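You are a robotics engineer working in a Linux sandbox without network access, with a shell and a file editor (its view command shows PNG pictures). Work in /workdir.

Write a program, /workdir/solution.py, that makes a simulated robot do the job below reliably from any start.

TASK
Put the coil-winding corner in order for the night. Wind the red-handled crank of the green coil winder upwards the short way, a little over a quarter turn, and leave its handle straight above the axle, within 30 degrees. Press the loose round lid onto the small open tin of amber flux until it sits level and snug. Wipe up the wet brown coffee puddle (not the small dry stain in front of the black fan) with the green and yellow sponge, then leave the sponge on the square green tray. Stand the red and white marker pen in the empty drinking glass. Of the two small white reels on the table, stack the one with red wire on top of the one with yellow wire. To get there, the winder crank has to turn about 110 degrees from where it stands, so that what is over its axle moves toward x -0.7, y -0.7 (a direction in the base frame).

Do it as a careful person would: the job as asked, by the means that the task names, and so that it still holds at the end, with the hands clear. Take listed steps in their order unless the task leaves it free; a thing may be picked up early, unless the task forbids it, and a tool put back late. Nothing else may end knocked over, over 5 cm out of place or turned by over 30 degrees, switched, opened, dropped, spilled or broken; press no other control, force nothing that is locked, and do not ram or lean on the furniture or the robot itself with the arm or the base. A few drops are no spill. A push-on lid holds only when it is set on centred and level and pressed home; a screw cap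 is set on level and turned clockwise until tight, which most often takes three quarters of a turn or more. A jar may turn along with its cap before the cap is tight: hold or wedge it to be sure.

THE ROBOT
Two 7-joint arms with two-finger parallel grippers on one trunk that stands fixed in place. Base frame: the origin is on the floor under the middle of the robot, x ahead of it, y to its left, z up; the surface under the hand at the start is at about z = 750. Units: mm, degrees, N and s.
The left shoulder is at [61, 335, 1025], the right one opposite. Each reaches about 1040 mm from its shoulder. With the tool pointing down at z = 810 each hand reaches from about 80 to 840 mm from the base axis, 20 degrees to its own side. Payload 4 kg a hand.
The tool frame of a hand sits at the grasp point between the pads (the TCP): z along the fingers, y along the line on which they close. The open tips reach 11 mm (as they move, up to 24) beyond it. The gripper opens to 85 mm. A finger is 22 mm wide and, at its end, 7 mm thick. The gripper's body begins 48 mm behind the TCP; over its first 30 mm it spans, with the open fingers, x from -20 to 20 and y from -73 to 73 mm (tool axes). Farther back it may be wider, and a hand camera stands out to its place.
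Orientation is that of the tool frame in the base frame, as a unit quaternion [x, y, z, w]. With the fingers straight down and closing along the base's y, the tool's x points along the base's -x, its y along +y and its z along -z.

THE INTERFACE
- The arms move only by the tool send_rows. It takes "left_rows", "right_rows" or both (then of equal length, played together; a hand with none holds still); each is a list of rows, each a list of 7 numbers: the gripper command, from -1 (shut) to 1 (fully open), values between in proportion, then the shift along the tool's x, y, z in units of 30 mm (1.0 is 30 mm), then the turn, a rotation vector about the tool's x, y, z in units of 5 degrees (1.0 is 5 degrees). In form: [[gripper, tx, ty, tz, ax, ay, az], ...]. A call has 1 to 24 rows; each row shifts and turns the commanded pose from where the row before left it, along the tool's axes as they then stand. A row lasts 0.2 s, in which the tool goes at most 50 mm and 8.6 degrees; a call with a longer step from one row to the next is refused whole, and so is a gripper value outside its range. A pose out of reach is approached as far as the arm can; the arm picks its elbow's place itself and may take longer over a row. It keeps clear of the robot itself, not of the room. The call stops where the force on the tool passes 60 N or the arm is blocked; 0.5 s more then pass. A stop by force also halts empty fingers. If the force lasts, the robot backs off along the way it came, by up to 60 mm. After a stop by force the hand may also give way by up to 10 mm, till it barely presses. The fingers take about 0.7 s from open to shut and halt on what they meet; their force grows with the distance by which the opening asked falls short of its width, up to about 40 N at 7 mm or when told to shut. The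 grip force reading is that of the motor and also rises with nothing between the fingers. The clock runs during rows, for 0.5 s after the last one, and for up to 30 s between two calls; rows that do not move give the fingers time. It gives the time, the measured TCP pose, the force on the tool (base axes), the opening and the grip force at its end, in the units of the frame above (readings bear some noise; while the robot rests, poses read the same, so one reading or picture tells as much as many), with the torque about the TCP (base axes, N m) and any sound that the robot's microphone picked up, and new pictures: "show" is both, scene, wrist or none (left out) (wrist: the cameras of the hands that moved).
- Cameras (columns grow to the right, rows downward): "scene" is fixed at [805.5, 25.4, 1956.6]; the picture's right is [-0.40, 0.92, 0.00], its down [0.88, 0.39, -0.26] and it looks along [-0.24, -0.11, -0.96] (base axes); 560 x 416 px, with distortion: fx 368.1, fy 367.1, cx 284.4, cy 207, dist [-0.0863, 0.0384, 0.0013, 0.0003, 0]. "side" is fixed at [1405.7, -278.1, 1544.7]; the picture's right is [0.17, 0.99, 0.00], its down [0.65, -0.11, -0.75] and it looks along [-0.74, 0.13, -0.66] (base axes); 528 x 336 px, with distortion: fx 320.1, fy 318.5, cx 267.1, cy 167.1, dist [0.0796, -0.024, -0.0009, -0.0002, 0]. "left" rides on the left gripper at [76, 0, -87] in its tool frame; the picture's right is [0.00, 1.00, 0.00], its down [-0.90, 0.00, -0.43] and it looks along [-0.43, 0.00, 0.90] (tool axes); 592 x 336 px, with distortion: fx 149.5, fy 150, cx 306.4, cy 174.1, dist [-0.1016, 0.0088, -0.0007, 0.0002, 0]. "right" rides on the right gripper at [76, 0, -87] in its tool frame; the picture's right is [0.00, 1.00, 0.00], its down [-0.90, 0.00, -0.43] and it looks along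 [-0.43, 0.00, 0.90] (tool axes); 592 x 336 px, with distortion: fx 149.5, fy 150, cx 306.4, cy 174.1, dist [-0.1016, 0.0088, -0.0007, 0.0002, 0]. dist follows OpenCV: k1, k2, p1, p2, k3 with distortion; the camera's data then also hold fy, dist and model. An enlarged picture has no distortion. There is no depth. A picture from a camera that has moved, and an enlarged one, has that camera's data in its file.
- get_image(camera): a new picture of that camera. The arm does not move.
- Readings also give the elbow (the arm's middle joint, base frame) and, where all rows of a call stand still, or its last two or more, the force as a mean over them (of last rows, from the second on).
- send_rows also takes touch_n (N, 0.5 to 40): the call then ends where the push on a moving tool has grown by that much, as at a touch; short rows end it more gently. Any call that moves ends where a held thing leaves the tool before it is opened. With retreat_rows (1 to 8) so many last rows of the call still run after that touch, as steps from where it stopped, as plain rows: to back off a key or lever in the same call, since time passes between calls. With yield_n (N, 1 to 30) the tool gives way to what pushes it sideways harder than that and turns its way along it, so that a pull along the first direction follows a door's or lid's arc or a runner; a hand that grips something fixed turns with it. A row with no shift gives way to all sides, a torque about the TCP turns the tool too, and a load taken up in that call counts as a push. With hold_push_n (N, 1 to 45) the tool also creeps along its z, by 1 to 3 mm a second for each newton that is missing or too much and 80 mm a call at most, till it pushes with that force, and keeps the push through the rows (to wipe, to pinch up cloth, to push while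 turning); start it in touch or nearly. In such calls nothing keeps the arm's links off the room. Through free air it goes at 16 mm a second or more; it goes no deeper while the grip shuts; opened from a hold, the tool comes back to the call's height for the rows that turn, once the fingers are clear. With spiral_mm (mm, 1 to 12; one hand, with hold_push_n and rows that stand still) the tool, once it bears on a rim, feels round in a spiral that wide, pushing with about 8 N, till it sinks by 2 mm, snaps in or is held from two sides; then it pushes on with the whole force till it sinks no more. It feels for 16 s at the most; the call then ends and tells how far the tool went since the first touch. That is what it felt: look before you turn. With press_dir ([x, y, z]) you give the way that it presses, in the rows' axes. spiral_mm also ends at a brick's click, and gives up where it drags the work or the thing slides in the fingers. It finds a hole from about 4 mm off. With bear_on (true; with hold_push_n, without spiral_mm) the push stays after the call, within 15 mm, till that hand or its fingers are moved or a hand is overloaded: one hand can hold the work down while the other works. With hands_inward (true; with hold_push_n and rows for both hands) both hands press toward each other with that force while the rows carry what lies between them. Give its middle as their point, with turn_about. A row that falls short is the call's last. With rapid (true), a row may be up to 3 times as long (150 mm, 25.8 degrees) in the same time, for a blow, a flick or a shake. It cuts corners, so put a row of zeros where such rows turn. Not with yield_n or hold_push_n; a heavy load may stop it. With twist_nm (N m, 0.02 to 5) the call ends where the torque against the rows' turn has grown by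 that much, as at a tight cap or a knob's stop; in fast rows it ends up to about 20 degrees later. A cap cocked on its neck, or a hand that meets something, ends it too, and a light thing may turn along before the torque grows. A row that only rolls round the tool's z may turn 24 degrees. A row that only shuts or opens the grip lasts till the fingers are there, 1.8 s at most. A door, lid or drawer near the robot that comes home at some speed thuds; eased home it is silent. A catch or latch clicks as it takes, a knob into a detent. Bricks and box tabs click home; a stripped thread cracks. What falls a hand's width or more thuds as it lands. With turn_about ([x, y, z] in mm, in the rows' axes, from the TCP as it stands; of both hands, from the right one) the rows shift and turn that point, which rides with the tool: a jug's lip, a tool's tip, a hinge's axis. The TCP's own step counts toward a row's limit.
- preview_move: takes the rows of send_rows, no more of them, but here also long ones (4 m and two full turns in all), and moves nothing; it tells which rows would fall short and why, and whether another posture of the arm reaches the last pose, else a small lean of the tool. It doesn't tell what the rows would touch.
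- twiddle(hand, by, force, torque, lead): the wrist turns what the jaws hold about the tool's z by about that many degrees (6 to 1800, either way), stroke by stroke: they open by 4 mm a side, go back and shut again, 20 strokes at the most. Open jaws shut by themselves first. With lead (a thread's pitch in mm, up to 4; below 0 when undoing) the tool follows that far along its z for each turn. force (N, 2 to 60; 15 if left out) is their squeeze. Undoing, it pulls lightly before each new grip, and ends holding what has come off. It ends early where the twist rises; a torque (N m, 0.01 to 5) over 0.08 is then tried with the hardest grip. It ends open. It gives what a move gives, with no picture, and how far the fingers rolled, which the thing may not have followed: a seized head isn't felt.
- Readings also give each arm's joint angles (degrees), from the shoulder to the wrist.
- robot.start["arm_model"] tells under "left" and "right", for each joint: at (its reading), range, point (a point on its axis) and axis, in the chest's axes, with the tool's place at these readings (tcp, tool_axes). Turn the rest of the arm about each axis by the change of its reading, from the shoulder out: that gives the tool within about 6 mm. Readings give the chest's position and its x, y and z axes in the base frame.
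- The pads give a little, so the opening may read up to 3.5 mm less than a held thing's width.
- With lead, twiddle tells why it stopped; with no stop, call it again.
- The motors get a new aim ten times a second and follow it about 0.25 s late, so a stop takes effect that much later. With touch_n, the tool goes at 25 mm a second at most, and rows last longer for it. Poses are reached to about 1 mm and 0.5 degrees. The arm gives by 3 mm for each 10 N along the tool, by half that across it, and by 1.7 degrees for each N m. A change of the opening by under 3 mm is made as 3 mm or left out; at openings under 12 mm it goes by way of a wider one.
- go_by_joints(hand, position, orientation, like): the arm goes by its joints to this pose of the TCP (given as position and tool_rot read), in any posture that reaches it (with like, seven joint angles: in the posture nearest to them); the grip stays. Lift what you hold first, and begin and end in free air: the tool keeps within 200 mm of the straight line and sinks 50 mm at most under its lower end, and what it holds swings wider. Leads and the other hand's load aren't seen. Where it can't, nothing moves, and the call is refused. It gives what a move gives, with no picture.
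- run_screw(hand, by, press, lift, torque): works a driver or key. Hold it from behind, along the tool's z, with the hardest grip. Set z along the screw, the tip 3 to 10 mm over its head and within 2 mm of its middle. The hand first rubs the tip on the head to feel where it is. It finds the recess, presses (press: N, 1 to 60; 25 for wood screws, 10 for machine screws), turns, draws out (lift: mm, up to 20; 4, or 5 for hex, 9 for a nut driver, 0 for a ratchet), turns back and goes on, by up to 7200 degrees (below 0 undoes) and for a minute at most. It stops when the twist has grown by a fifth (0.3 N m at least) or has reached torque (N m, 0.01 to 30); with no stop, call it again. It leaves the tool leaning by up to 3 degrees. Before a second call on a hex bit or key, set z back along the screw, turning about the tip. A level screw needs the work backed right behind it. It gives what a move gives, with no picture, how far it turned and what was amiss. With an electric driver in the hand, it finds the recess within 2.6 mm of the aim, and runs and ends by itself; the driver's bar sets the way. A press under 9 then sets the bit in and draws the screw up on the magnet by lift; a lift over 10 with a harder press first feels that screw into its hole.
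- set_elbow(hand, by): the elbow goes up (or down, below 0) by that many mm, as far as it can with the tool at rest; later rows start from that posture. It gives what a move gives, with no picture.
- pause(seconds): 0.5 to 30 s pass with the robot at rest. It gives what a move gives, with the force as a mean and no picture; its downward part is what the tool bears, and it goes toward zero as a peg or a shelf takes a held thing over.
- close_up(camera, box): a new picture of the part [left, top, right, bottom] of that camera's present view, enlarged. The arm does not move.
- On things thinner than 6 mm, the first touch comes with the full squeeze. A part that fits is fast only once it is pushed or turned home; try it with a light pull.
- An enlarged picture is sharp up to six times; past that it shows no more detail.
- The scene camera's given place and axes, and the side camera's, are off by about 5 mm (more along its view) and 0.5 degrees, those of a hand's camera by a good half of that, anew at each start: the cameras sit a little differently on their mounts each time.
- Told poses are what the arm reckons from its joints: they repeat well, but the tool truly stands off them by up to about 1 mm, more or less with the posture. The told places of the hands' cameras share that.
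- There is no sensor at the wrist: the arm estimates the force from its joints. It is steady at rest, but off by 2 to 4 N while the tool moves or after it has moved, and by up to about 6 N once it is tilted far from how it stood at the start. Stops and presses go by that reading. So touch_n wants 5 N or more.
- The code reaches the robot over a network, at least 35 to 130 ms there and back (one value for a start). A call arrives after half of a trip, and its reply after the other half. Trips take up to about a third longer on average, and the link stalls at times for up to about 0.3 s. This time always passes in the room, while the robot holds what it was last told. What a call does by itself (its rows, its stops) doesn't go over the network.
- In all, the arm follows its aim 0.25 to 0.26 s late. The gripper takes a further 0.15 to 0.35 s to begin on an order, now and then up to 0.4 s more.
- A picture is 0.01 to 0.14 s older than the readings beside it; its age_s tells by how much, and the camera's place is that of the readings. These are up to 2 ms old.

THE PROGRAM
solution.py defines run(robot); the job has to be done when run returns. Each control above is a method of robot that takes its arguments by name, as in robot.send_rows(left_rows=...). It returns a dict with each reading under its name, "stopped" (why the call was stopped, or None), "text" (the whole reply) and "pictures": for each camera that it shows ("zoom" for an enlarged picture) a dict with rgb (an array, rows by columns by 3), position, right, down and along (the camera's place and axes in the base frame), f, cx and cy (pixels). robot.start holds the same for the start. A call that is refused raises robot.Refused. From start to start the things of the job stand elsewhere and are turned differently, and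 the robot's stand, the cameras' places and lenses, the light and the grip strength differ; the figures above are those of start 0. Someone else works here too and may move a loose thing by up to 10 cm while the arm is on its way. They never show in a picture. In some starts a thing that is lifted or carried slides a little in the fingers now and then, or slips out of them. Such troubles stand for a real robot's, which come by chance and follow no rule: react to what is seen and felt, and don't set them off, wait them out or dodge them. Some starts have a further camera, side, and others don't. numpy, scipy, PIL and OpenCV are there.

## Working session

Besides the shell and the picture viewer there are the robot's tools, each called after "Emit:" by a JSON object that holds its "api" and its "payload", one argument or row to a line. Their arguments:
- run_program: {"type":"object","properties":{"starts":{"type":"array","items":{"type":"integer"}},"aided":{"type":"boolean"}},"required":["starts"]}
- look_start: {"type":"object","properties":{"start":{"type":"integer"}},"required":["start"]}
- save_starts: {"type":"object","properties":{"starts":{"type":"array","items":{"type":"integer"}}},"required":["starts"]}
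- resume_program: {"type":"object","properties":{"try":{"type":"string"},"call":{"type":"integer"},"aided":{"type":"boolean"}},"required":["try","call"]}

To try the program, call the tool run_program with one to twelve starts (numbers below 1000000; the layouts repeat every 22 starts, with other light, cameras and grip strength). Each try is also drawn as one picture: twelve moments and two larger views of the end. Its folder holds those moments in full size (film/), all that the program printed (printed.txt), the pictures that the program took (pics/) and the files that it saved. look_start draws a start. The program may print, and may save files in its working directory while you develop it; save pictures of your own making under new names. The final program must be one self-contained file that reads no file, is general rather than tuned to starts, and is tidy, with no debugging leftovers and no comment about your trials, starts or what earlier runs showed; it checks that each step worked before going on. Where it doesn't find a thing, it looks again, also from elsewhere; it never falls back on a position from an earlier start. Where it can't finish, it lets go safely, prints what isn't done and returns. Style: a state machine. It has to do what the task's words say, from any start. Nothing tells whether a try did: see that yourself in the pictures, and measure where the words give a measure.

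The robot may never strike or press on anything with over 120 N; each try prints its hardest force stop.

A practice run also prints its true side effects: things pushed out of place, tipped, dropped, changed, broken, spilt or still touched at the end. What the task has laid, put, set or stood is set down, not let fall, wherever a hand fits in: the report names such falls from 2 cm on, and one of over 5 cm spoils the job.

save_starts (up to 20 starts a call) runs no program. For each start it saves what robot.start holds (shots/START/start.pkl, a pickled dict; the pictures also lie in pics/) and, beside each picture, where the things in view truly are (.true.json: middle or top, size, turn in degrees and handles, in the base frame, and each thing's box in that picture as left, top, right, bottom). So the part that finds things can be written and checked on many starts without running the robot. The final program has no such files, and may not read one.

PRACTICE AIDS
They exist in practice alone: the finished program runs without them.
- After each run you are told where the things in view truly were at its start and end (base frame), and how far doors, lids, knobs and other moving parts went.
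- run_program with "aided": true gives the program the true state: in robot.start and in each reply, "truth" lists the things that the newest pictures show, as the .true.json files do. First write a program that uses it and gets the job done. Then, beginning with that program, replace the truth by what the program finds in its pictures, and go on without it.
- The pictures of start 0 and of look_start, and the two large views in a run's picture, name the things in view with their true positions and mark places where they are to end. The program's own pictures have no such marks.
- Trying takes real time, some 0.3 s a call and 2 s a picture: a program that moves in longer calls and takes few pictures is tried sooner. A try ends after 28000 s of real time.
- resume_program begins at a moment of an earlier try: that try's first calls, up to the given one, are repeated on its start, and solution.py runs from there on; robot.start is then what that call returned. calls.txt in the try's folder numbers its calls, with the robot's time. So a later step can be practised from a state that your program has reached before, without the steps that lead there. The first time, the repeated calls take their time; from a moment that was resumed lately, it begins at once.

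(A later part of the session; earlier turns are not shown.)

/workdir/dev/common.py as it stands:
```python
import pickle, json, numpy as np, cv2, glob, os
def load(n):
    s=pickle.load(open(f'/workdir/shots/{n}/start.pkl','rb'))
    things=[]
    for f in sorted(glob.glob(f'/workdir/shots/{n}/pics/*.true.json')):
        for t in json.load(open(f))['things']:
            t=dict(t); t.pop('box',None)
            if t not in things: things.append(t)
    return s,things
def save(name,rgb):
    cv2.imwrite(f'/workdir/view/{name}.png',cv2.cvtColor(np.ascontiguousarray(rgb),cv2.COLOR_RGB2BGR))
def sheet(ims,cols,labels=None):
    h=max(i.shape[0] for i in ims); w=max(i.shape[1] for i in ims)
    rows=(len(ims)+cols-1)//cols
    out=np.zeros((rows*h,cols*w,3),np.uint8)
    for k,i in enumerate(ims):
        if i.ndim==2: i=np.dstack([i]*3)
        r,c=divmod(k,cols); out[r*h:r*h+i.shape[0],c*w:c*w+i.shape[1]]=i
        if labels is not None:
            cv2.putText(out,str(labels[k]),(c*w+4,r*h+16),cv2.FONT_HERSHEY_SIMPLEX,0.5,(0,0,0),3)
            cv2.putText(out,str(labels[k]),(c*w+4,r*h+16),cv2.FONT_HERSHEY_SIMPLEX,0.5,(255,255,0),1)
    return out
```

View /workdir/view/scenes0.png

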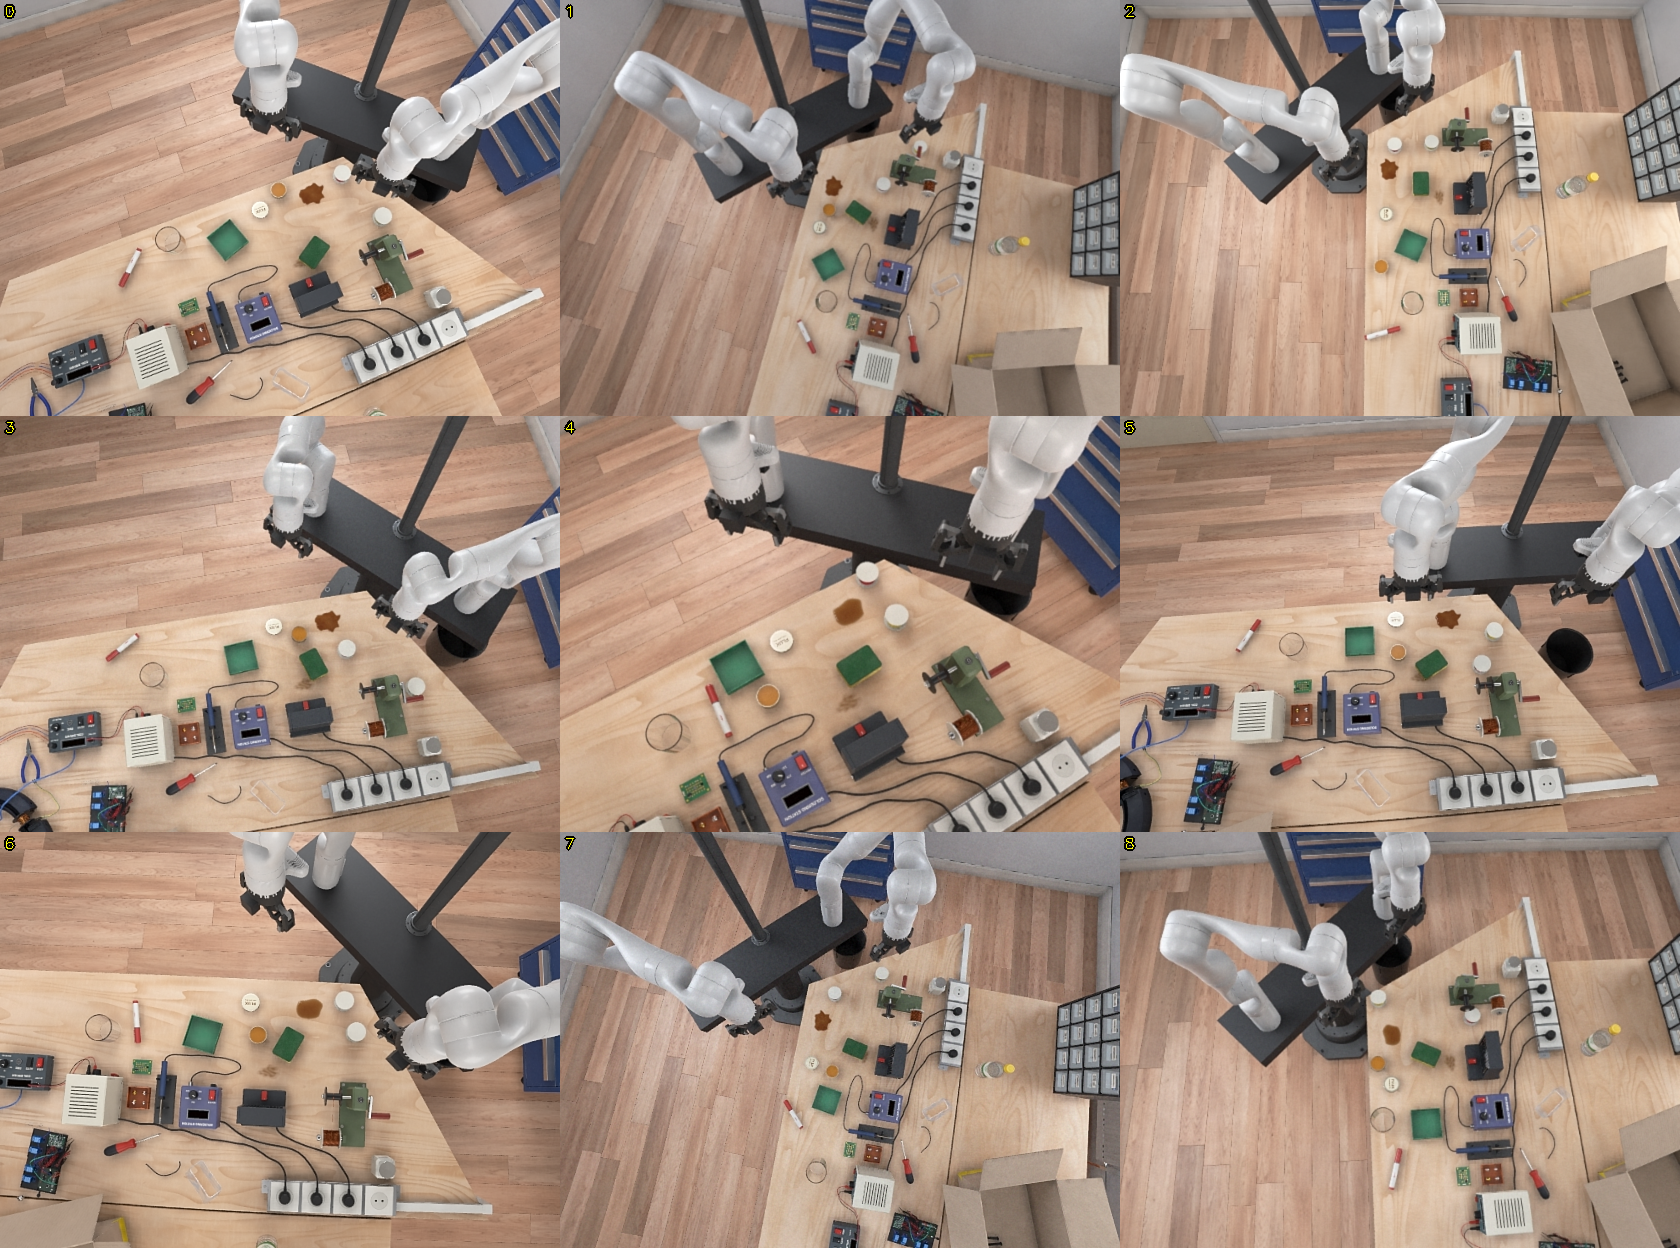

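```bash
cd /workdir/dev; python3 -c "
from common import *
for n in range(24):
    s,T=load(n)
    print('---',n)
    o=[]
    for t in T:
        nm=t['name']
        if nm=='winder crank': o.append(f\"crank piv{t['pivot']} h{t['handles'][0]} ax{t['axis']} now{t['now']}\")
        elif nm in('flux tin','flux tin lid','wire reel','rinsing glass'): o.append(f\"{nm.split()[-1]}{t['centre'][:2]}\")
        elif nm in('pin tray','marker pen','fume fan'): o.append(f\"{nm.split()[-1]}{t['centre'][:2]}y{t['yaw']}\")
        elif nm=='sponge': o.append(f\"sponge{t['centre']}\")
        elif nm not in('counter reset button','copper wire spool','fan rotor','fume fan switch'): o.append(str(t))
    print(' '.join(sorted(o)).replace('.0','').replace(', ',','))
"
```

```text
--- 0
crank piv[502,262,845] h[488,347,827] ax[0.71,-0.71,0] now70 fan[725,103]y-45 glass[758,-380] lid[537,-169] pen[890,-480]y2 reel[310,38] reel[397,218] sponge[601,54,766] tin[451,-140] tray[676,-225]y-116
--- 1
crank piv[467,297,845] h[452,382,827] ax[0.71,-0.71,0] now70 fan[689,138]y-45 glass[769,-252] lid[502,-134] pen[844,-389]y-3 reel[422,424] reel[485,188] sponge[533,34,766] tin[461,-63] tray[652,-179]y-2 {'name': 'alcohol dispenser','centre': [544,502,793],'size': [55,55,85],'yaw': -45,'tilt': 0,'foot_top_z': [750,835]} {'name': 'fume fan cord','centre': [663,348,762],'corners': [[664,479,803],[646,461,794],[697,203,764],[697,203,764]],'top_z': 803}
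--- 2
crank piv[537,297,845] h[523,382,827] ax[0.71,-0.71,0] now70 fan[760,138]y-45 glass[878,-301] lid[573,-134] pen[885,-460]y60 reel[395,93] reel[496,207] sponge[587,49,766] tin[706,-292] tray[730,-153]y-159
--- 3
crank piv[502,262,845] h[488,347,827] ax[0.71,-0.71,0] now70 fan[725,103]y-45 glass[912,-372] lid[537,-169] pen[900,-547]y-12 reel[438,334] reel[463,79] sponge[571,18,766] tin[511,-81] tray[690,-193]y-131
--- 4
crank piv[467,297,845] h[452,382,827] ax[0.71,-0.71,0] now70 glass[796,-292] lid[502,-134] pen[708,-220]y-136 reel[271,23] reel[367,124] sponge[515,68,766] tin[645,-117] tray[597,-216]y-132
--- 5
crank piv[590,-170,845] h[640,-100,827] ax[0,-1,0] now70 fan[635,-440]y-90 glass[409,-844] lid[310,-500] pen[334,-1024]y149 reel[388,-162] reel[503,-224] sponge[490,-392,766] tin[438,-500] tray[385,-630]y-90 {'name': 'heat dial','centre': [605,-642,834],'handles': [[605,-642,837]],'moves': 'turns','axis': [0,0,-1],'pivot': [605,-642,825],'now': -60,'shut_open': [-120,120]} {'name': 'soldering iron cord','centre': [511,-625,757],'corners': [[513,-745,790],[518,-517,752],[506,-522,752],[494,-740,780]],'top_z': 790} {'name': 'soldering station heater switch','centre': [603,-588,829],'handles': [[610,-588,834]],'moves': 'turns','axis': [0,-1,0],'pivot': [603,-588,827],'now': 8,'shut_open': [8,-8]}
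--- 6
crank piv[502,262,845] h[488,347,827] ax[0.71,-0.71,0] now70 glass[926,-397] lid[537,-169] pen[846,-365]y55 reel[320,26] reel[361,122] sponge[540,10,766] tin[590,-75] tray[716,-192]y-148
--- 7
crank piv[537,297,845] h[523,382,827] ax[0.71,-0.71,0] now70 glass[936,-352] lid[573,-134] pen[706,-317]y177 reel[383,119] reel[428,341] sponge[631,50,766] tin[653,-83] tray[738,-169]y-144 {'name': 'alcohol dispenser','centre': [615,502,793],'size': [55,55,85],'yaw': -45,'tilt': 0,'foot_top_z': [750,835]} {'name': 'fume fan cord','centre': [734,348,762],'corners': [[734,479,803],[716,461,794],[768,203,764],[768,203,764]],'top_z': 803}
--- 8
crank piv[537,226,845] h[523,311,827] ax[0.71,-0.71,0] now70 glass[644,-323] lid[573,-205] pen[776,-409]y120 reel[319,2] reel[625,180] sponge[594,-45,766] tin[488,-184] tray[754,-230]y-134
--- 9
crank piv[537,226,845] h[523,311,827] ax[0.71,-0.71,0] now70 glass[936,-382] lid[573,-205] pen[853,-500]y-117 reel[324,17] reel[484,99] sponge[605,-23,766] tin[677,-120] tray[729,-250]y9
--- 10
crank piv[502,262,845] h[488,347,827] ax[0.71,-0.71,0] now70 fan[725,103]y-45 glass[912,-449] lid[537,-169] pen[759,-370]y-10 reel[330,64] reel[407,180] sponge[556,-9,766] tin[727,-176] tray[613,-276]y175
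--- 11
crank piv[467,297,845] h[452,382,827] ax[0.71,-0.71,0] now70 glass[792,-339] lid[502,-134] pen[722,-387]y-48 reel[268,105] reel[443,161] sponge[494,45,766] tin[445,-87] tray[654,-155]y24 {'name': 'soldering iron cord','centre': [733,-80,757],'corners': [[819,-164,790],[661,0,752],[656,-11,752],[802,-174,780]],'top_z': 790} {'name': 'soldering station heater switch','centre': [771,10,829],'handles': [[777,16,834]],'moves': 'turns','axis': [0.71,-0.71,0],'pivot': [771,11,827],'now': 8,'shut_open': [8,-8]} {'name': 'soldering station power switch','centre': [755,-11,786],'handles': [[752,-15,793]],'moves': 'turns','axis': [0.71,-0.71,0],'pivot': [757,-10,786],'now': 8,'shut_open': [8,-8]}
--- 12
crank piv[590,380,845] h[640,450,827] ax[0,-1,0] now70 glass[404,-275] pen[384,-403]y-17 reel[303,373] reel[617,311] sponge[456,184,766] tin[411,78] tray[314,-104]y94 {'name': 'heat dial','centre': [605,-92,834],'handles': [[605,-92,837]],'moves': 'turns','axis': [0,0,-1],'pivot': [605,-92,825],'now': -60,'shut_open': [-120,120]} {'name': 'soldering iron cord','centre': [511,-75,757],'corners': [[513,-195,790],[518,33,752],[506,28,752],[494,-190,780]],'top_z': 790} {'name': 'soldering iron','centre': [604,-195,790],'size': [22,188,19],'yaw': -90,'tilt': 1,'foot_top_z': [780,800]} {'name': 'soldering station heater switch','centre': [603,-38,829],'handles': [[610,-38,834]],'moves': 'turns','axis': [0,-1,0],'pivot': [603,-38,827],'now': 8,'shut_open': [8,-8]} {'name': 'soldering station power switch','centre': [576,-42,786],'handles': [[571,-42,793]],'moves': 'turns','axis': [0,-1,0],'pivot': [578,-42,786],'now': 8,'shut_open': [8,-8]} {'name': 'soldering station','centre': [634,-75,787],'size': [110,132,75],'yaw': -90,'tilt': 0,'foot_top_z': [750,825]}
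--- 13
crank piv[640,330,845] h[690,400,827] ax[0,-1,0] now70 glass[496,-384] lid[360,0] pen[477,-492]y40 reel[413,289] reel[535,306] sponge[500,120,766] tin[455,19] tray[443,-149]y73 {'name': 'heat dial','centre': [655,-142,834],'handles': [[655,-142,837]],'moves': 'turns','axis': [0,0,-1],'pivot': [655,-142,825],'now': -60,'shut_open': [-120,120]} {'name': 'soldering iron cord','centre': [561,-125,757],'corners': [[563,-245,790],[568,-17,752],[556,-22,752],[544,-240,780]],'top_z': 790} {'name': 'soldering iron','centre': [654,-245,790],'size': [22,188,19],'yaw': -90,'tilt': 1,'foot_top_z': [780,800]} {'name': 'soldering station heater switch','centre': [653,-88,829],'handles': [[660,-88,834]],'moves': 'turns','axis': [0,-1,0],'pivot': [653,-88,827],'now': 8,'shut_open': [8,-8]} {'name': 'soldering station','centre': [684,-125,787],'size': [110,132,75],'yaw': -90,'tilt': 0,'foot_top_z': [750,825]}
--- 14
crank piv[537,297,845] h[523,382,827] ax[0.71,-0.71,0] now70 glass[915,-280] lid[573,-134] pen[882,-397]y178 reel[498,433] reel[663,87] sponge[587,49,766] tin[633,-32] tray[715,-182]y-48
--- 15
crank piv[540,-170,845] h[590,-100,827] ax[0,-1,0] now70 glass[336,-942] pen[369,-796]y78 reel[250,-414] reel[631,-79] sponge[405,-362,766] tin[447,-476] tray[325,-638]y174 {'name': 'alcohol dispenser','centre': [740,-80,793],'size': [55,55,85],'yaw': -90,'tilt': 0,'foot_top_z': [750,835]} {'name': 'heat dial','centre': [555,-642,834],'handles': [[555,-642,837]],'moves': 'turns','axis': [0,0,-1],'pivot': [555,-642,825],'now': -60,'shut_open': [-120,120]} {'name': 'soldering station heater switch','centre': [553,-588,829],'handles': [[560,-588,834]],'moves': 'turns','axis': [0,-1,0],'pivot': [553,-588,827],'now': 8,'shut_open': [8,-8]} {'name': 'soldering station power switch','centre':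 [526,-592,786],'handles': [[521,-592,793]],'moves': 'turns','axis': [0,-1,0],'pivot': [528,-592,786],'now': 8,'shut_open': [8,-8]}
--- 16
crank piv[790,180,845] h[840,250,827] ax[0,-1,0] now70 glass[529,-418] lid[510,-150] pen[576,-566]y46 reel[828,90] reel[847,337] sponge[656,-19,766] tin[649,-134] tray[559,-284]y-115
--- 17
crank piv[502,262,845] h[488,346,827] ax[0.71,-0.71,0] now70 glass[893,-342] lid[537,-170] pen[799,-451]y-94 reel[285,15] reel[428,332] sponge[552,14,766] tin[636,-127] tray[662,-269]y46
--- 18
crank piv[502,262,845] h[488,346,827] ax[0.71,-0.71,0] now70 fan[725,103]y-45 glass[844,-334] lid[537,-170] pen[771,-434]y133 reel[404,302] reel[619,199] sponge[564,36,766] tin[470,-120] tray[671,-254]y156 {'name': 'fume fan cord','centre': [699,313,762],'corners': [[699,443,803],[681,425,794],[733,167,764],[733,167,764]],'top_z': 803}
--- 19
crank piv[502,262,845] h[488,347,827] ax[0.71,-0.71,0] now70 glass[916,-468] lid[537,-169] pen[646,-348]y-52 reel[337,234] reel[496,105] sponge[561,37,766] tin[585,-68] tray[687,-220]y-157
--- 20
crank piv[590,280,845] h[640,350,827] ax[0,-1,0] now70 fan[635,10]y-90 glass[363,-423] lid[310,-50] pen[394,-528]y-27 reel[449,350] reel[514,216] sponge[516,76,766] tin[496,-34] tray[390,-171]y20 {'name': 'heat dial','centre': [605,-192,834],'handles': [[605,-192,837]],'moves': 'turns','axis': [0,0,-1],'pivot': [605,-192,825],'now': -60,'shut_open': [-120,120]} {'name': 'soldering iron cord','centre': [511,-175,757],'corners': [[513,-295,790],[518,-67,752],[506,-72,752],[494,-290,780]],'top_z': 790} {'name': 'soldering station heater switch','centre': [603,-138,829],'handles': [[610,-138,834]],'moves': 'turns','axis': [0,-1,0],'pivot': [603,-138,827],'now': 8,'shut_open': [8,-8]}
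--- 21
crank piv[502,262,845] h[488,347,827] ax[0.71,-0.71,0] now70 fan[725,103]y-45 glass[907,-403] lid[537,-169] pen[696,-394]y-47 reel[385,340] reel[568,203] sponge[568,21,766] tin[516,-72] tray[694,-238]y106 {'name': 'alcohol dispenser','centre': [580,467,793],'size': [55,55,85],'yaw': -45,'tilt': 0,'foot_top_z': [750,835]} {'name': 'soldering iron cord','centre': [768,-115,757],'corners': [[854,-199,790],[696,-35,752],[691,-46,752],[837,-209,780]],'top_z': 790}
--- 22
crank piv[502,262,845] h[488,347,827] ax[0.71,-0.71,0] now70 fan[725,103]y-45 glass[758,-380] lid[537,-169] pen[890,-480]y2 reel[310,38] reel[397,218] sponge[601,54,766] tin[451,-140] tray[676,-225]y-116 {'name': 'soldering iron cord','centre': [768,-115,757],'corners': [[854,-199,790],[696,-35,752],[691,-46,752],[837,-209,780]],'top_z': 790}
--- 23
crank piv[467,297,845] h[452,382,827] ax[0.71,-0.71,0] now70 fan[689,138]y-45 glass[769,-252] lid[502,-134] pen[844,-390]y-3 reel[422,424] reel[485,188] sponge[533,34,766] tin[461,-64] tray[652,-180]y-2 {'name': 'alcohol dispenser','centre': [544,502,793],'size': [55,55,85],'yaw': -45,'tilt': 0,'foot_top_z': [750,835]} {'name': 'fume fan cord','centre': [663,348,762],'corners': [[664,479,803],[646,461,794],[697,202,764],[697,202,764]],'top_z': 803} {'name': 'fume fan plug','centre': [685,500,795],'size': [36,36,43],'yaw': -45,'tilt': 0,'foot_top_z': [773,816]}
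```

```bash
cd /workdir; cat > solution.py <<'EOF'
import numpy as np, cv2, os, time
from scipy.spatial.transform import Rotation as Rot

def run(robot):
    print(os.getcwd(), os.listdir('.'), os.path.exists('/workdir/dev'), os.cpu_count())
    print([a for a in dir(robot) if not a.startswith('_')])
    s = robot.start
    T = {t['name']: t for t in s['truth']} if isinstance(s['truth'], list) else s['truth']
    print(type(s['truth']), list(T))
    def proj(p, P):
        d = np.array(P) - p['position']
        x, y, z = d @ p['right'], d @ p['down'], d @ p['along']
        x /= z; y /= z
        k1, k2, p1, p2, k3 = p['dist']; r2 = x*x+y*y; k = 1+k1*r2+k2*r2*r2
        return p['cx']+p['f']*x*k, p['cy']+p['fy']*y*k
    for cam in ('scene', 'side', 'left'):
        for P, w in (([540, 300, 820], 50), ([440, -60, 760], 50), ([640, -100, 760], 50), ([800, -420, 770], 50)):
            u, v = proj(s['pictures'][cam], P)
            try:
                t0 = time.time()
                r = robot.close_up(camera=cam, box=[int(u-w), int(v-w*0.8), int(u+w), int(v+w*0.8)])
                z = r['pictures']['zoom']
                print(cam, int(u), int(v), time.time()-t0, r['text'][:200], {k: (v.shape if k == 'rgb' else v) for k, v in z.items()}, list(r))
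            except robot.Refused as e:
                print('refused', e)
    r = robot.preview_move(left_rows=[[1, 0, 0, 3, 0, 0, 0], [1, -20, 0, 0, 0, 0, 0]])
    print(r)
    r = robot.preview_move(left_rows=[[1, 0, 0, 3, 0, 0, 0], [1, 0, 0, 0, 0, 0, 12]])
    print(r)
    r = robot.preview_move(left_rows=[[1, 0, 0, 3, 0, 0, 0], [1, 0, 0, 0, 0, 0, -12]])
    print(r)
    r = robot.send_rows(left_rows=[[1, 0, 0, 1, 0, 0, -1]]*3)
    print({k: v for k, v in r.items() if k not in ('truth', 'pictures')})
EOF
```

```text
(no output)
```

Emit:
{"api": "run_program", "payload": {
  "starts": [0],
  "aided": true
}}

```text
start 0: the program ran to its end; ended at 3 s after 16 calls; force stops 0; side effects: sponge was laid on the spill, not wiped over it; picture: runs/003_start0/film.png
truly, at the start (base frame, mm): winder crank middle [525.0, 261.0, 839.0], turned to 70.0 degrees (shut 0.0, open 360.0); flux tin middle [451.0, -140.0, 761.0], turned -33.0 degrees; sponge middle [601.0, 54.0, 766.0]; pin tray middle [676.0, -225.0, 760.0], turned -116.0 degrees; marker pen middle [890.0, -480.0, 759.0], turned 2.0 degrees; rinsing glass middle [758.0, -380.0, 796.0], turned 26.0 degrees; wire reel middle [310.0, 38.0, 768.0], turned -20.0 degrees; wire reel middle [397.0, 218.0, 768.0], turned 58.0 degrees; counter reset button middle [505.0, 265.0, 876.0], slid to -0.0 (shut 0.0, open 2.0); copper wire spool middle [638.0, 296.0, 812.0], turned to 0.0 degrees (shut 0.0, open 360.0); fan rotor middle [733.0, 111.0, 842.0], turned to 0.0 degrees (shut 0.0, open 360.0); flux tin lid middle [537.0, -169.0, 754.0], turned -45.0 degrees; fume fan switch middle [698.0, 76.0, 780.0], turned to 8.0 degrees (shut 8.0, open -8.0); fume fan middle [725.0, 103.0,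 829.0], turned -45.0 degrees
truly, at the end (base frame, mm): winder crank middle [525.0, 261.0, 839.0], turned to 70.0 degrees (shut 0.0, open 360.0); flux tin middle [451.0, -140.0, 761.0], turned -33.0 degrees; sponge middle [601.0, 54.0, 766.0]; pin tray middle [676.0, -225.0, 760.0], turned -116.0 degrees; marker pen middle [890.0, -480.0, 759.0], turned 2.0 degrees; rinsing glass middle [758.0, -380.0, 796.0], turned 26.0 degrees; wire reel middle [310.0, 38.0, 768.0], turned -20.0 degrees; wire reel middle [397.0, 218.0, 768.0], turned 58.0 degrees; counter reset button middle [505.0, 265.0, 876.0], slid to -0.0 (shut 0.0, open 2.0); copper wire spool middle [638.0, 296.0, 812.0], turned to 0.0 degrees (shut 0.0, open 360.0); fan rotor middle [733.0, 111.0, 842.0], turned to 0.0 degrees (shut 0.0, open 360.0); fume fan switch middle [698.0, 76.0, 780.0], turned to 8.0 degrees (shut 8.0, open -8.0); fume fan middle [725.0, 103.0, 829.0], turned -45.0 degrees; flux tin lid middle [537.0, -169.0, 754.0], turned -45.0 degrees; fume fan cord middle [699.0, 313.0, 762.0]; alcohol dispenser middle [580.0, 467.0, 793.0], turned -45.0 degrees
truly, parts that move: winder crank turns from 0 (shut) to 360 (open) degrees: 70 at the start, 70 to 70 on the way, 70 at the end; counter reset button slides from 0 (shut) to 2 (open) mm: -0 at the start, -0 to -0 on the way, -0 at the end; copper wire spool turns from 0 (shut) to 360 (open) degrees: 0 at the start, 0 to 0 on the way, 0 at the end; fan rotor turns from 0 (shut) to 360 (open) degrees: 0 at the start, 0 to 0 on the way, 0 at the end; fume fan switch turns from 8 (shut) to -8 (open) degrees: 8 at the start, 8 to 8 on the way, 8 at the end
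': 'copper wire spool', 'centre': [638.0, 296.0, 812.0], 'moves': 'turns', 'axis': [0.71, -0.71, 0.0], 'pivot': [587.0, 347.0, 812.0], 'now': 0.0, 'shut_open': [0.0, 360.0]}, {'name': 'fan rotor', 'centre': [733.0, 111.0, 842.0], 'moves': 'turns', 'axis': [0.71, 0.71, 0.0], 'pivot': [735.0, 113.0, 842.0], 'now': 0.0, 'shut_open': [0.0, 360.0]}, {'name': 'flux tin lid', 'centre': [537.0, -169.0, 754.0], 'size': [58.0, 58.0, 9.0], 'yaw': -45.0, 'tilt': 0, 'foot_top_z': [750.0, 759.0]}, {'name': 'fume fan switch', 'centre': [698.0, 76.0, 780.0], 'handles': [[704.0, 82.0, 785.0]], 'moves': 'turns', 'axis': [0.71, -0.71, 0.0], 'pivot': [699.0, 77.0, 778.0], 'now': 8.0, 'shut_open': [8.0, -8.0]}, {'name': 'fume fan', 'centre': [725.0, 103.0, 829.0], 'size': [130.0, 110.0, 158.0], 'yaw': -45.0, 'tilt': 0, 'foot_top_z': [750.0, 908.0]}], 'pictures': {}}
{'stopped': None, 'text': "t: 2.5\nleft_position: [441.7, 128.0, 1009.9]\nleft_tool_rot: [-0.131, 0.991, -0.001, 0.0]\nleft_contact_force: [0.0, 0.2, 0.3]\nleft_moment: [-0.02, -0.01, 0.0]\nleft_grip_width: 85.1\nleft_finger_force: 0.0\nleft_joint angles: [8.7, 21.0, -26.6, 90.0, 9.7, 71.3, 128.0]\nleft_elbow: [206.9, 312.8, 1419.1]\nright_position: [429.5, -164.3, 1147.6]\nright_tool_rot: [-0.001, 1.0, 0.0, 0.001]\nright_contact_force: [-0.6, 0.0, 1.0]\nright_moment: [0.05, -0.14, -0.01]\nright_grip_width: 85.1\nright_finger_force: 0.1\nright_joint angles: [1.0, 15.0, -32.2, 72.8, 7.9, 94.3, 148.5]\nright_elbow: [166.1, -334.9, 1431.9]\nleft joints allow a turn about the tool's z of: [100.0, -360.0]\nchest position: [-0.1, -0.1, 1025.0]\nchest axes: [[1.0, 0.0, 0.0], [0.0, 1.0, 0.0], [0.0, 0.0, 1.0]]", 't': 2.5, 'left_position': [441.7, 128.0, 1009.9], 'left_tool_rot': [-0.131, 0.991, -0.001, 0.0], 'left_contact_force': [0.0, 0.2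, 0.3], 'left_moment': [-0.02, -0.01, 0.0], 'left_grip_width': 85.1, 'left_finger_force': 0.0, 'left_joint angles': [8.7, 21.0, -26.6, 90.0, 9.7, 71.3, 128.0], 'left_elbow': [206.9, 312.8, 1419.1], 'right_position': [429.5, -164.3, 1147.6], 'right_tool_rot': [-0.001, 1.0, 0.0, 0.001], 'right_contact_force': [-0.6, 0.0, 1.0], 'right_moment': [0.05, -0.14, -0.01], 'right_grip_width': 85.1, 'right_finger_force': 0.1, 'right_joint angles': [1.0, 15.0, -32.2, 72.8, 7.9, 94.3, 148.5], 'right_elbow': [166.1, -334.9, 1431.9], "left joints allow a turn about the tool's z of": [100.0, -360.0], 'chest position': [-0.1, -0.1, 1025.0], 'chest axes': [[1.0, 0.0, 0.0], [0.0, 1.0, 0.0], [0.0, 0.0, 1.0]]}
```

```bash
cd /workdir; ls runs/003_start0 runs/003_start0/*; cut -c1-700 runs/003_start0/printed.txt | head -8; grep -a "preview\|fall\|reach" runs/003_start0/printed.txt | cut -c1-900; cat runs/003_start0/calls.txt | cut -c1-200
```

```text
runs/003_start0/calls.txt
runs/003_start0/film.png
runs/003_start0/printed.txt
runs/003_start0/solution.py

runs/003_start0:
calls.txt
film
film.png
pics
printed.txt
solution.py

runs/003_start0/film:
00_0s.png
01_0s.png
02_0s.png
03_0s.png
04_0s.png
05_0s.png
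06_3s.png
07_3s.png
08_3s.png
09_3s.png
10_3s.png
11_3s.png

runs/003_start0/pics:
000_left.json
000_left.png
000_right.json
000_right.png
000_scene.json
000_scene.png
000_side.json
000_side.png
001_zoom.json
001_zoom.png
002_zoom.json
002_zoom.png
003_zoom.json
003_zoom.png
004_zoom.json
004_zoom.png
005_zoom.json
005_zoom.png
006_zoom.json
006_zoom.png
007_zoom.json
007_zoom.png
008_zoom.json
008_zoom.png
009_zoom.json
009_zoom.png
010_zoom.json
010_zoom.png
011_zoom.json
011_zoom.png
012_zoom.json
012_zoom.png
/workdir/runs/003_start0 ['.link', 'solution.py', 'printed.txt', 'pics'] True 2
['Refused', 'start']
<class 'list'> ['winder crank', 'flux tin', 'sponge', 'pin tray', 'marker pen', 'rinsing glass', 'wire reel', 'counter reset button', 'copper wire spool', 'fan rotor', 'flux tin lid', 'fume fan switch', 'fume fan']
scene 399 261 1.3240196704864502 5.05 times; it has an f, cx and cy of its own {'position': array([ 805.5,   25.4, 1956.6]), 'right': array([-0.4014,  0.9159,  0.    ]), 'down': array([ 0.8838,  0.3873, -0.2623]), 'along': array([-0.2403, -0.1053, -0.965 ]), 'f': 1857.1, 'cx': -307.0, 'cy': -71.2, 'age_s': 0.113, 'rgb': (414, 560, 3)} ['stopped', 'text', '5.05 times; it has an f, cx and cy of its own', 'truth', 'pictures']
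scene 304 194 0.7387721538543701 5.13 times; it has an f, cx and cy of its own {'position': array([ 805.5,   25.4, 1956.6]), 'right': array([-0.4014,  0.9159,  0.    ]), 'down': array([ 0.8838,  0.3873, -0.2623]), 'along': array([-0.2403, -0.1053, -0.965 ]), 'f': 1888.6, 'cx': 178.7, 'cy': 274.2, 'age_s': 0.093, 'rgb': (414, 560, 3)} ['stopped', 'text', '5.13 times; it has an f, cx and cy of its own', 'truth', 'pictures']
scene 269 243 0.6086461544036865 5.13 times; it has an f, cx and cy of its own {'position': array([ 805.5,   25.4, 1956.6]), 'right': array([-0.4014,  0.9159,  0.    ]), 'down': array([ 0.8838,  0.3873, -0.2623]), 'along': array([-0.2403, -0.1053, -0.965 ]), 'f': 1888.6, 'cx': 359.4, 'cy': 20.5, 'age_s': 0.106, 'rgb': (414, 560, 3)} ['stopped', 'text', '5.13 times; it has an f, cx and cy of its own', 'truth', 'pictures']
scene 160 247 0.6813900470733643 5.05 times; it has an f, cx and cy of its own {'position': array([ 805.5,   25.4, 1956.6]), 'right': array([-0.4014,  0.9159,  0.    ]), 'down': array([ 0.8838,  0.3873, -0.2623]), 'along': array([-0.2403, -0.1053, -0.965 ]), 'f': 1859.1, 'cx': 918.2, 'cy': 0.3, 'age_s': 0.12, 'rgb': (414, 560, 3)} ['stopped', 'text', '5.05 times; it has an f, cx and cy of its own', 'truth', 'pictures']
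side 381 145 0.6669178009033203 4.19 times; it has an f, cx and cy of its own {'position': array([1405.7, -278.1, 1544.7]), 'right': array([0.1691, 0.9856, 0.    ]), 'down': array([ 0.6483, -0.1112, -0.7532]), 'along': array([-0.7424,  0.1274, -0.6577]), 'f': 1340.4, 'cx': -206.1, 'cy': 259.5, 'age_s': 0.107, 'rgb': (335, 528, 3)} ['stopped', 'text', '4.19 times; it has an f, cx and cy of its own', 'truth', 'pictures']
{'stopped': None, 'text': 'left hand would fall short: row 2 (row 2: joint 4 at its end (1 is at the shoulder); short by 338.0 mm and 0.0 degrees; no clear posture reaches the last pose from here)', 'left hand would fall short': 'row 2 (row 2: joint 4 at its end (1 is at the shoulder); short by 338.0 mm and 0.0 degrees; no clear posture reaches the last pose from here)', 'truth': [{'name': 'winder crank', 'centre': [525.0, 261.0, 839.0], 'handles': [[488.0, 347.0, 827.0]], 'moves': 'turns', 'axis': [0.71, -0.71, 0.0], 'pivot': [502.0, 262.0, 845.0], 'now': 70.0, 'shut_open': [0.0, 360.0]}, {'name': 'flux tin', 'centre': [451.0, -140.0, 761.0], 'size': [54.0, 54.0, 22.0], 'yaw': -33.0, 'tilt': 0, 'foot_top_z': [750.0, 772.0]}, {'name': 'sponge', 'centre': [601.0, 54.0, 766.0], 'corners': [[651.0, 74.0, 753.0], [564.0, 93.0, 753.0], [551.0, 34.0, 767.0], [638.0, 15.0, 779.0]], 'top_z': 782
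{'stopped': None, 'text': 'every row is in reach', 'every row is in reach': '', 'truth': [{'name': 'winder crank', 'centre': [525.0, 261.0, 839.0], 'handles': [[488.0, 347.0, 827.0]], 'moves': 'turns', 'axis': [0.71, -0.71, 0.0], 'pivot': [502.0, 262.0, 845.0], 'now': 70.0, 'shut_open': [0.0, 360.0]}, {'name': 'flux tin', 'centre': [451.0, -140.0, 761.0], 'size': [54.0, 54.0, 22.0], 'yaw': -33.0, 'tilt': 0, 'foot_top_z': [750.0, 772.0]}, {'name': 'sponge', 'centre': [601.0, 54.0, 766.0], 'corners': [[651.0, 74.0, 753.0], [564.0, 93.0, 753.0], [551.0, 34.0, 767.0], [638.0, 15.0, 779.0]], 'top_z': 782.0}, {'name': 'pin tray', 'centre': [676.0, -225.0, 760.0], 'size': [100.0, 100.0, 20.0], 'yaw': -116.0, 'tilt': 0, 'foot_top_z': [750.0, 770.0]}, {'name': 'marker pen', 'centre': [890.0, -480.0, 759.0], 'size': [135.0, 20.0, 18.0], 'yaw': 2.0, 'tilt': 0, 'foot_top_z': [750.0, 768.0]}, {'name'
{'stopped': None, 'text': 'every row is in reach', 'every row is in reach': '', 'truth': [{'name': 'winder crank', 'centre': [525.0, 261.0, 839.0], 'handles': [[488.0, 347.0, 827.0]], 'moves': 'turns', 'axis': [0.71, -0.71, 0.0], 'pivot': [502.0, 262.0, 845.0], 'now': 70.0, 'shut_open': [0.0, 360.0]}, {'name': 'flux tin', 'centre': [451.0, -140.0, 761.0], 'size': [54.0, 54.0, 22.0], 'yaw': -33.0, 'tilt': 0, 'foot_top_z': [750.0, 772.0]}, {'name': 'sponge', 'centre': [601.0, 54.0, 766.0], 'corners': [[651.0, 74.0, 753.0], [564.0, 93.0, 753.0], [551.0, 34.0, 767.0], [638.0, 15.0, 779.0]], 'top_z': 782.0}, {'name': 'pin tray', 'centre': [676.0, -225.0, 760.0], 'size': [100.0, 100.0, 20.0], 'yaw': -116.0, 'tilt': 0, 'foot_top_z': [750.0, 770.0]}, {'name': 'marker pen', 'centre': [890.0, -480.0, 759.0], 'size': [135.0, 20.0, 18.0], 'yaw': 2.0, 'tilt': 0, 'foot_top_z': [750.0, 768.0]}, {'name'
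1 0.1 s close_up
2 0.2 s close_up
3 0.2 s close_up
4 0.3 s close_up
5 0.4 s close_up
6 0.5 s close_up
7 0.5 s close_up
8 0.6 s close_up
9 0.7 s close_up
10 0.8 s close_up
11 0.9 s close_up
12 0.9 s close_up
13 1.0 s preview_move
14 1.1 s preview_move
15 1.1 s preview_move
16 2.5 s send_rows
```

```bash
cd /workdir/dev; python3 -c "
from common import *
ims=[cv2.imread(f'/workdir/runs/003_start0/pics/{i:03d}_zoom.png')[...,::-1] for i in (1,2,3,4,5,6,9,10,11)]
save('z',sheet(ims,3))
"
```

```text
(no output)
```

View /workdir/view/z.png

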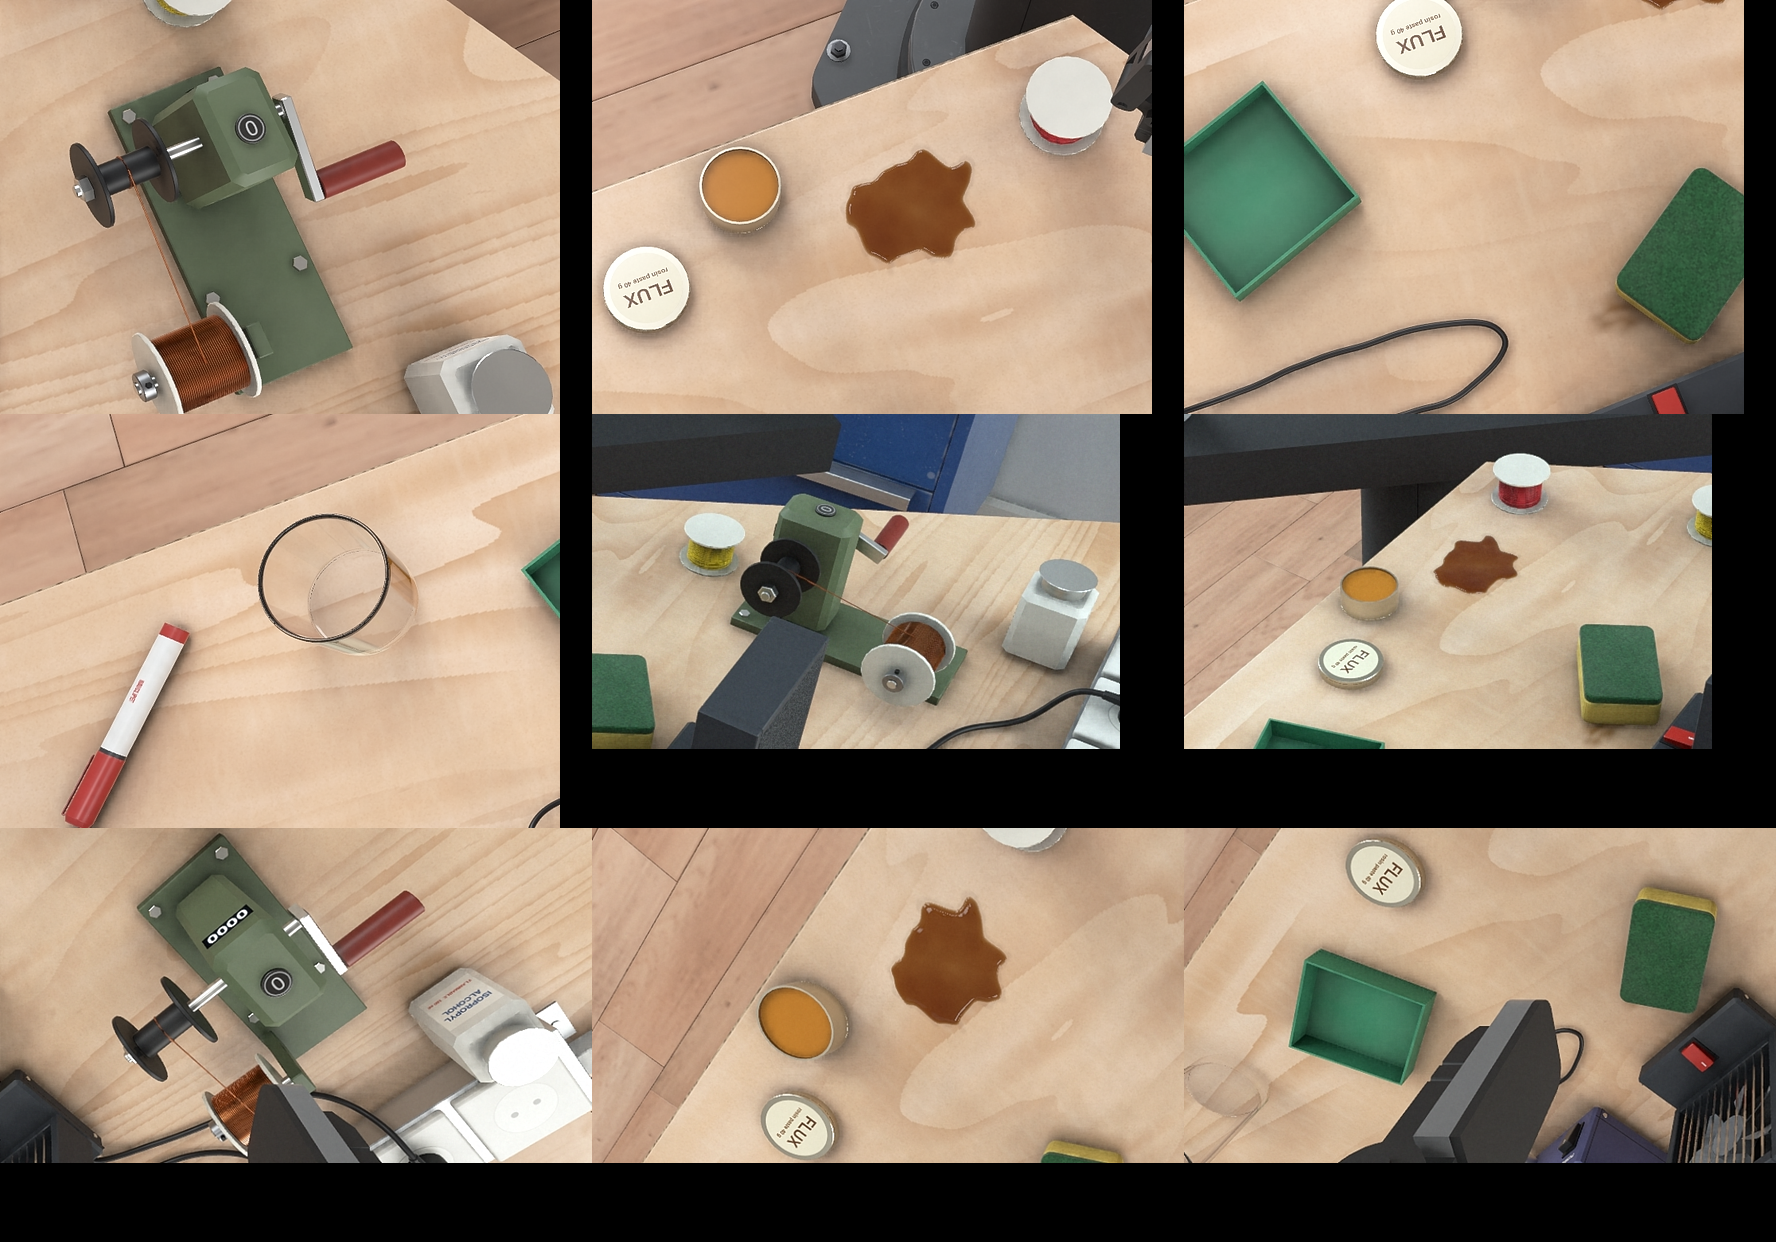

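```bash
cd /workdir/dev; cat > lay.py <<'EOF'
from common import *
def bench(T):
    c=[t for t in T if t['name']=='winder crank'][0]
    o=np.array(c['pivot'][:2]); v=-np.array(c['axis'][:2]); v/=np.linalg.norm(v); u=np.array([v[1],-v[0]])
    return o,u,v
def proj(p,P):
    d=np.array(P)-p['position']; x,y,z=d@p['right'],d@p['down'],d@p['along']; x/=z;y/=z
    k1,k2=p['dist'][:2]; r2=x*x+y*y;k=1+k1*r2+k2*r2*r2
    return p['cx']+p['f']*x*k,p['cy']+p['fy']*y*k
if __name__=='__main__':
    img=np.full((700,1350,3),255,np.uint8)
    col={'wire reel':(255,0,0),'flux tin':(255,150,0),'flux tin lid':(0,0,0),'rinsing glass':(0,150,255),'sponge':(150,150,0),'pin tray':(0,160,0),'marker pen':(200,0,200)}
    def px(a,b): return (int(b+1050),int(a+400))
    for n in range(40):
        s,T=load(n); o,u,v=bench(T)
        for t in T:
            c=np.array(t['centre'][:2])-o; a,b=c@u,c@v
            if t['name'] in col:
                x,y=proj(s['pictures']['scene'],t['centre'])
                if not(15<x<545 and 15<y<400): print('outside scene',n,t['name'],round(x),round(y))
                if n>=22: continue
                if t['name']=='marker pen':
                    e=np.array([np.cos(np.radians(t['yaw'])),np.sin(np.radians(t['yaw']))])*67
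                    cv2.line(img,px(a-e@u,b-e@v),px(a+e@u,b+e@v),col[t['name']],2)
                else: cv2.circle(img,px(a,b),int(t.get('size',[60])[0]/2),col[t['name']],1)
                cv2.putText(img,str(n),px(a+4,b-6),0,0.4,col[t['name']])
            elif 'size' in t:
                cv2.rectangle(img,px(a-t['size'][1]/2,b-t['size'][0]/2),px(a+t['size'][1]/2,b+t['size'][0]/2),(90,90,90),1)
            else: cv2.circle(img,px(a,b),3,(90,90,90),-1)
    cv2.line(img,px(0,-90),px(0,40),(0,0,0),3); cv2.line(img,px(50,45),px(50,95),(200,0,0),8)
    save('lay',img)
EOF
python3 lay.py
```

```text
(no output)
```

View /workdir/view/lay.png

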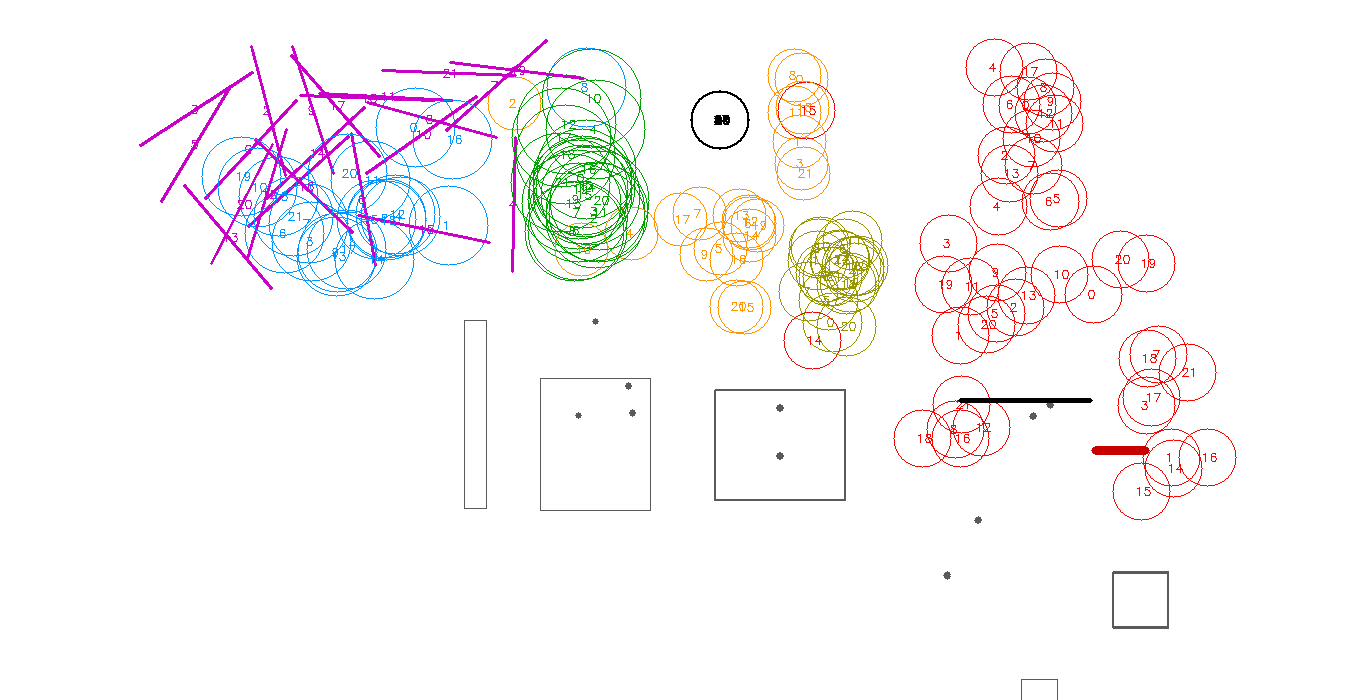

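```bash
cd /workdir/dev; python3 -c "
from lay import *
ims=[];lab=[]
for n in (8,12,16,18,21,14,15,3,17,1):
    s,T=load(n); o,u,v=bench(T)
    R=[t for t in T if t['name']=='wire reel']
    R.sort(key=lambda t:np.linalg.norm(np.array(t['centre'][:2])-o-u*30))
    for cam in ('scene','side','left'):
        p=s['pictures'][cam]; x,y=proj(p,R[0]['centre'])
        im=cv2.getRectSubPix(p['rgb'],(64,64),(x,y)); ims.append(cv2.resize(im,None,fx=4,fy=4,interpolation=cv2.INTER_CUBIC)); lab.append(f'{n} {cam}')
save('z',sheet(ims,6,lab))
"
```

```text
(no output)
```

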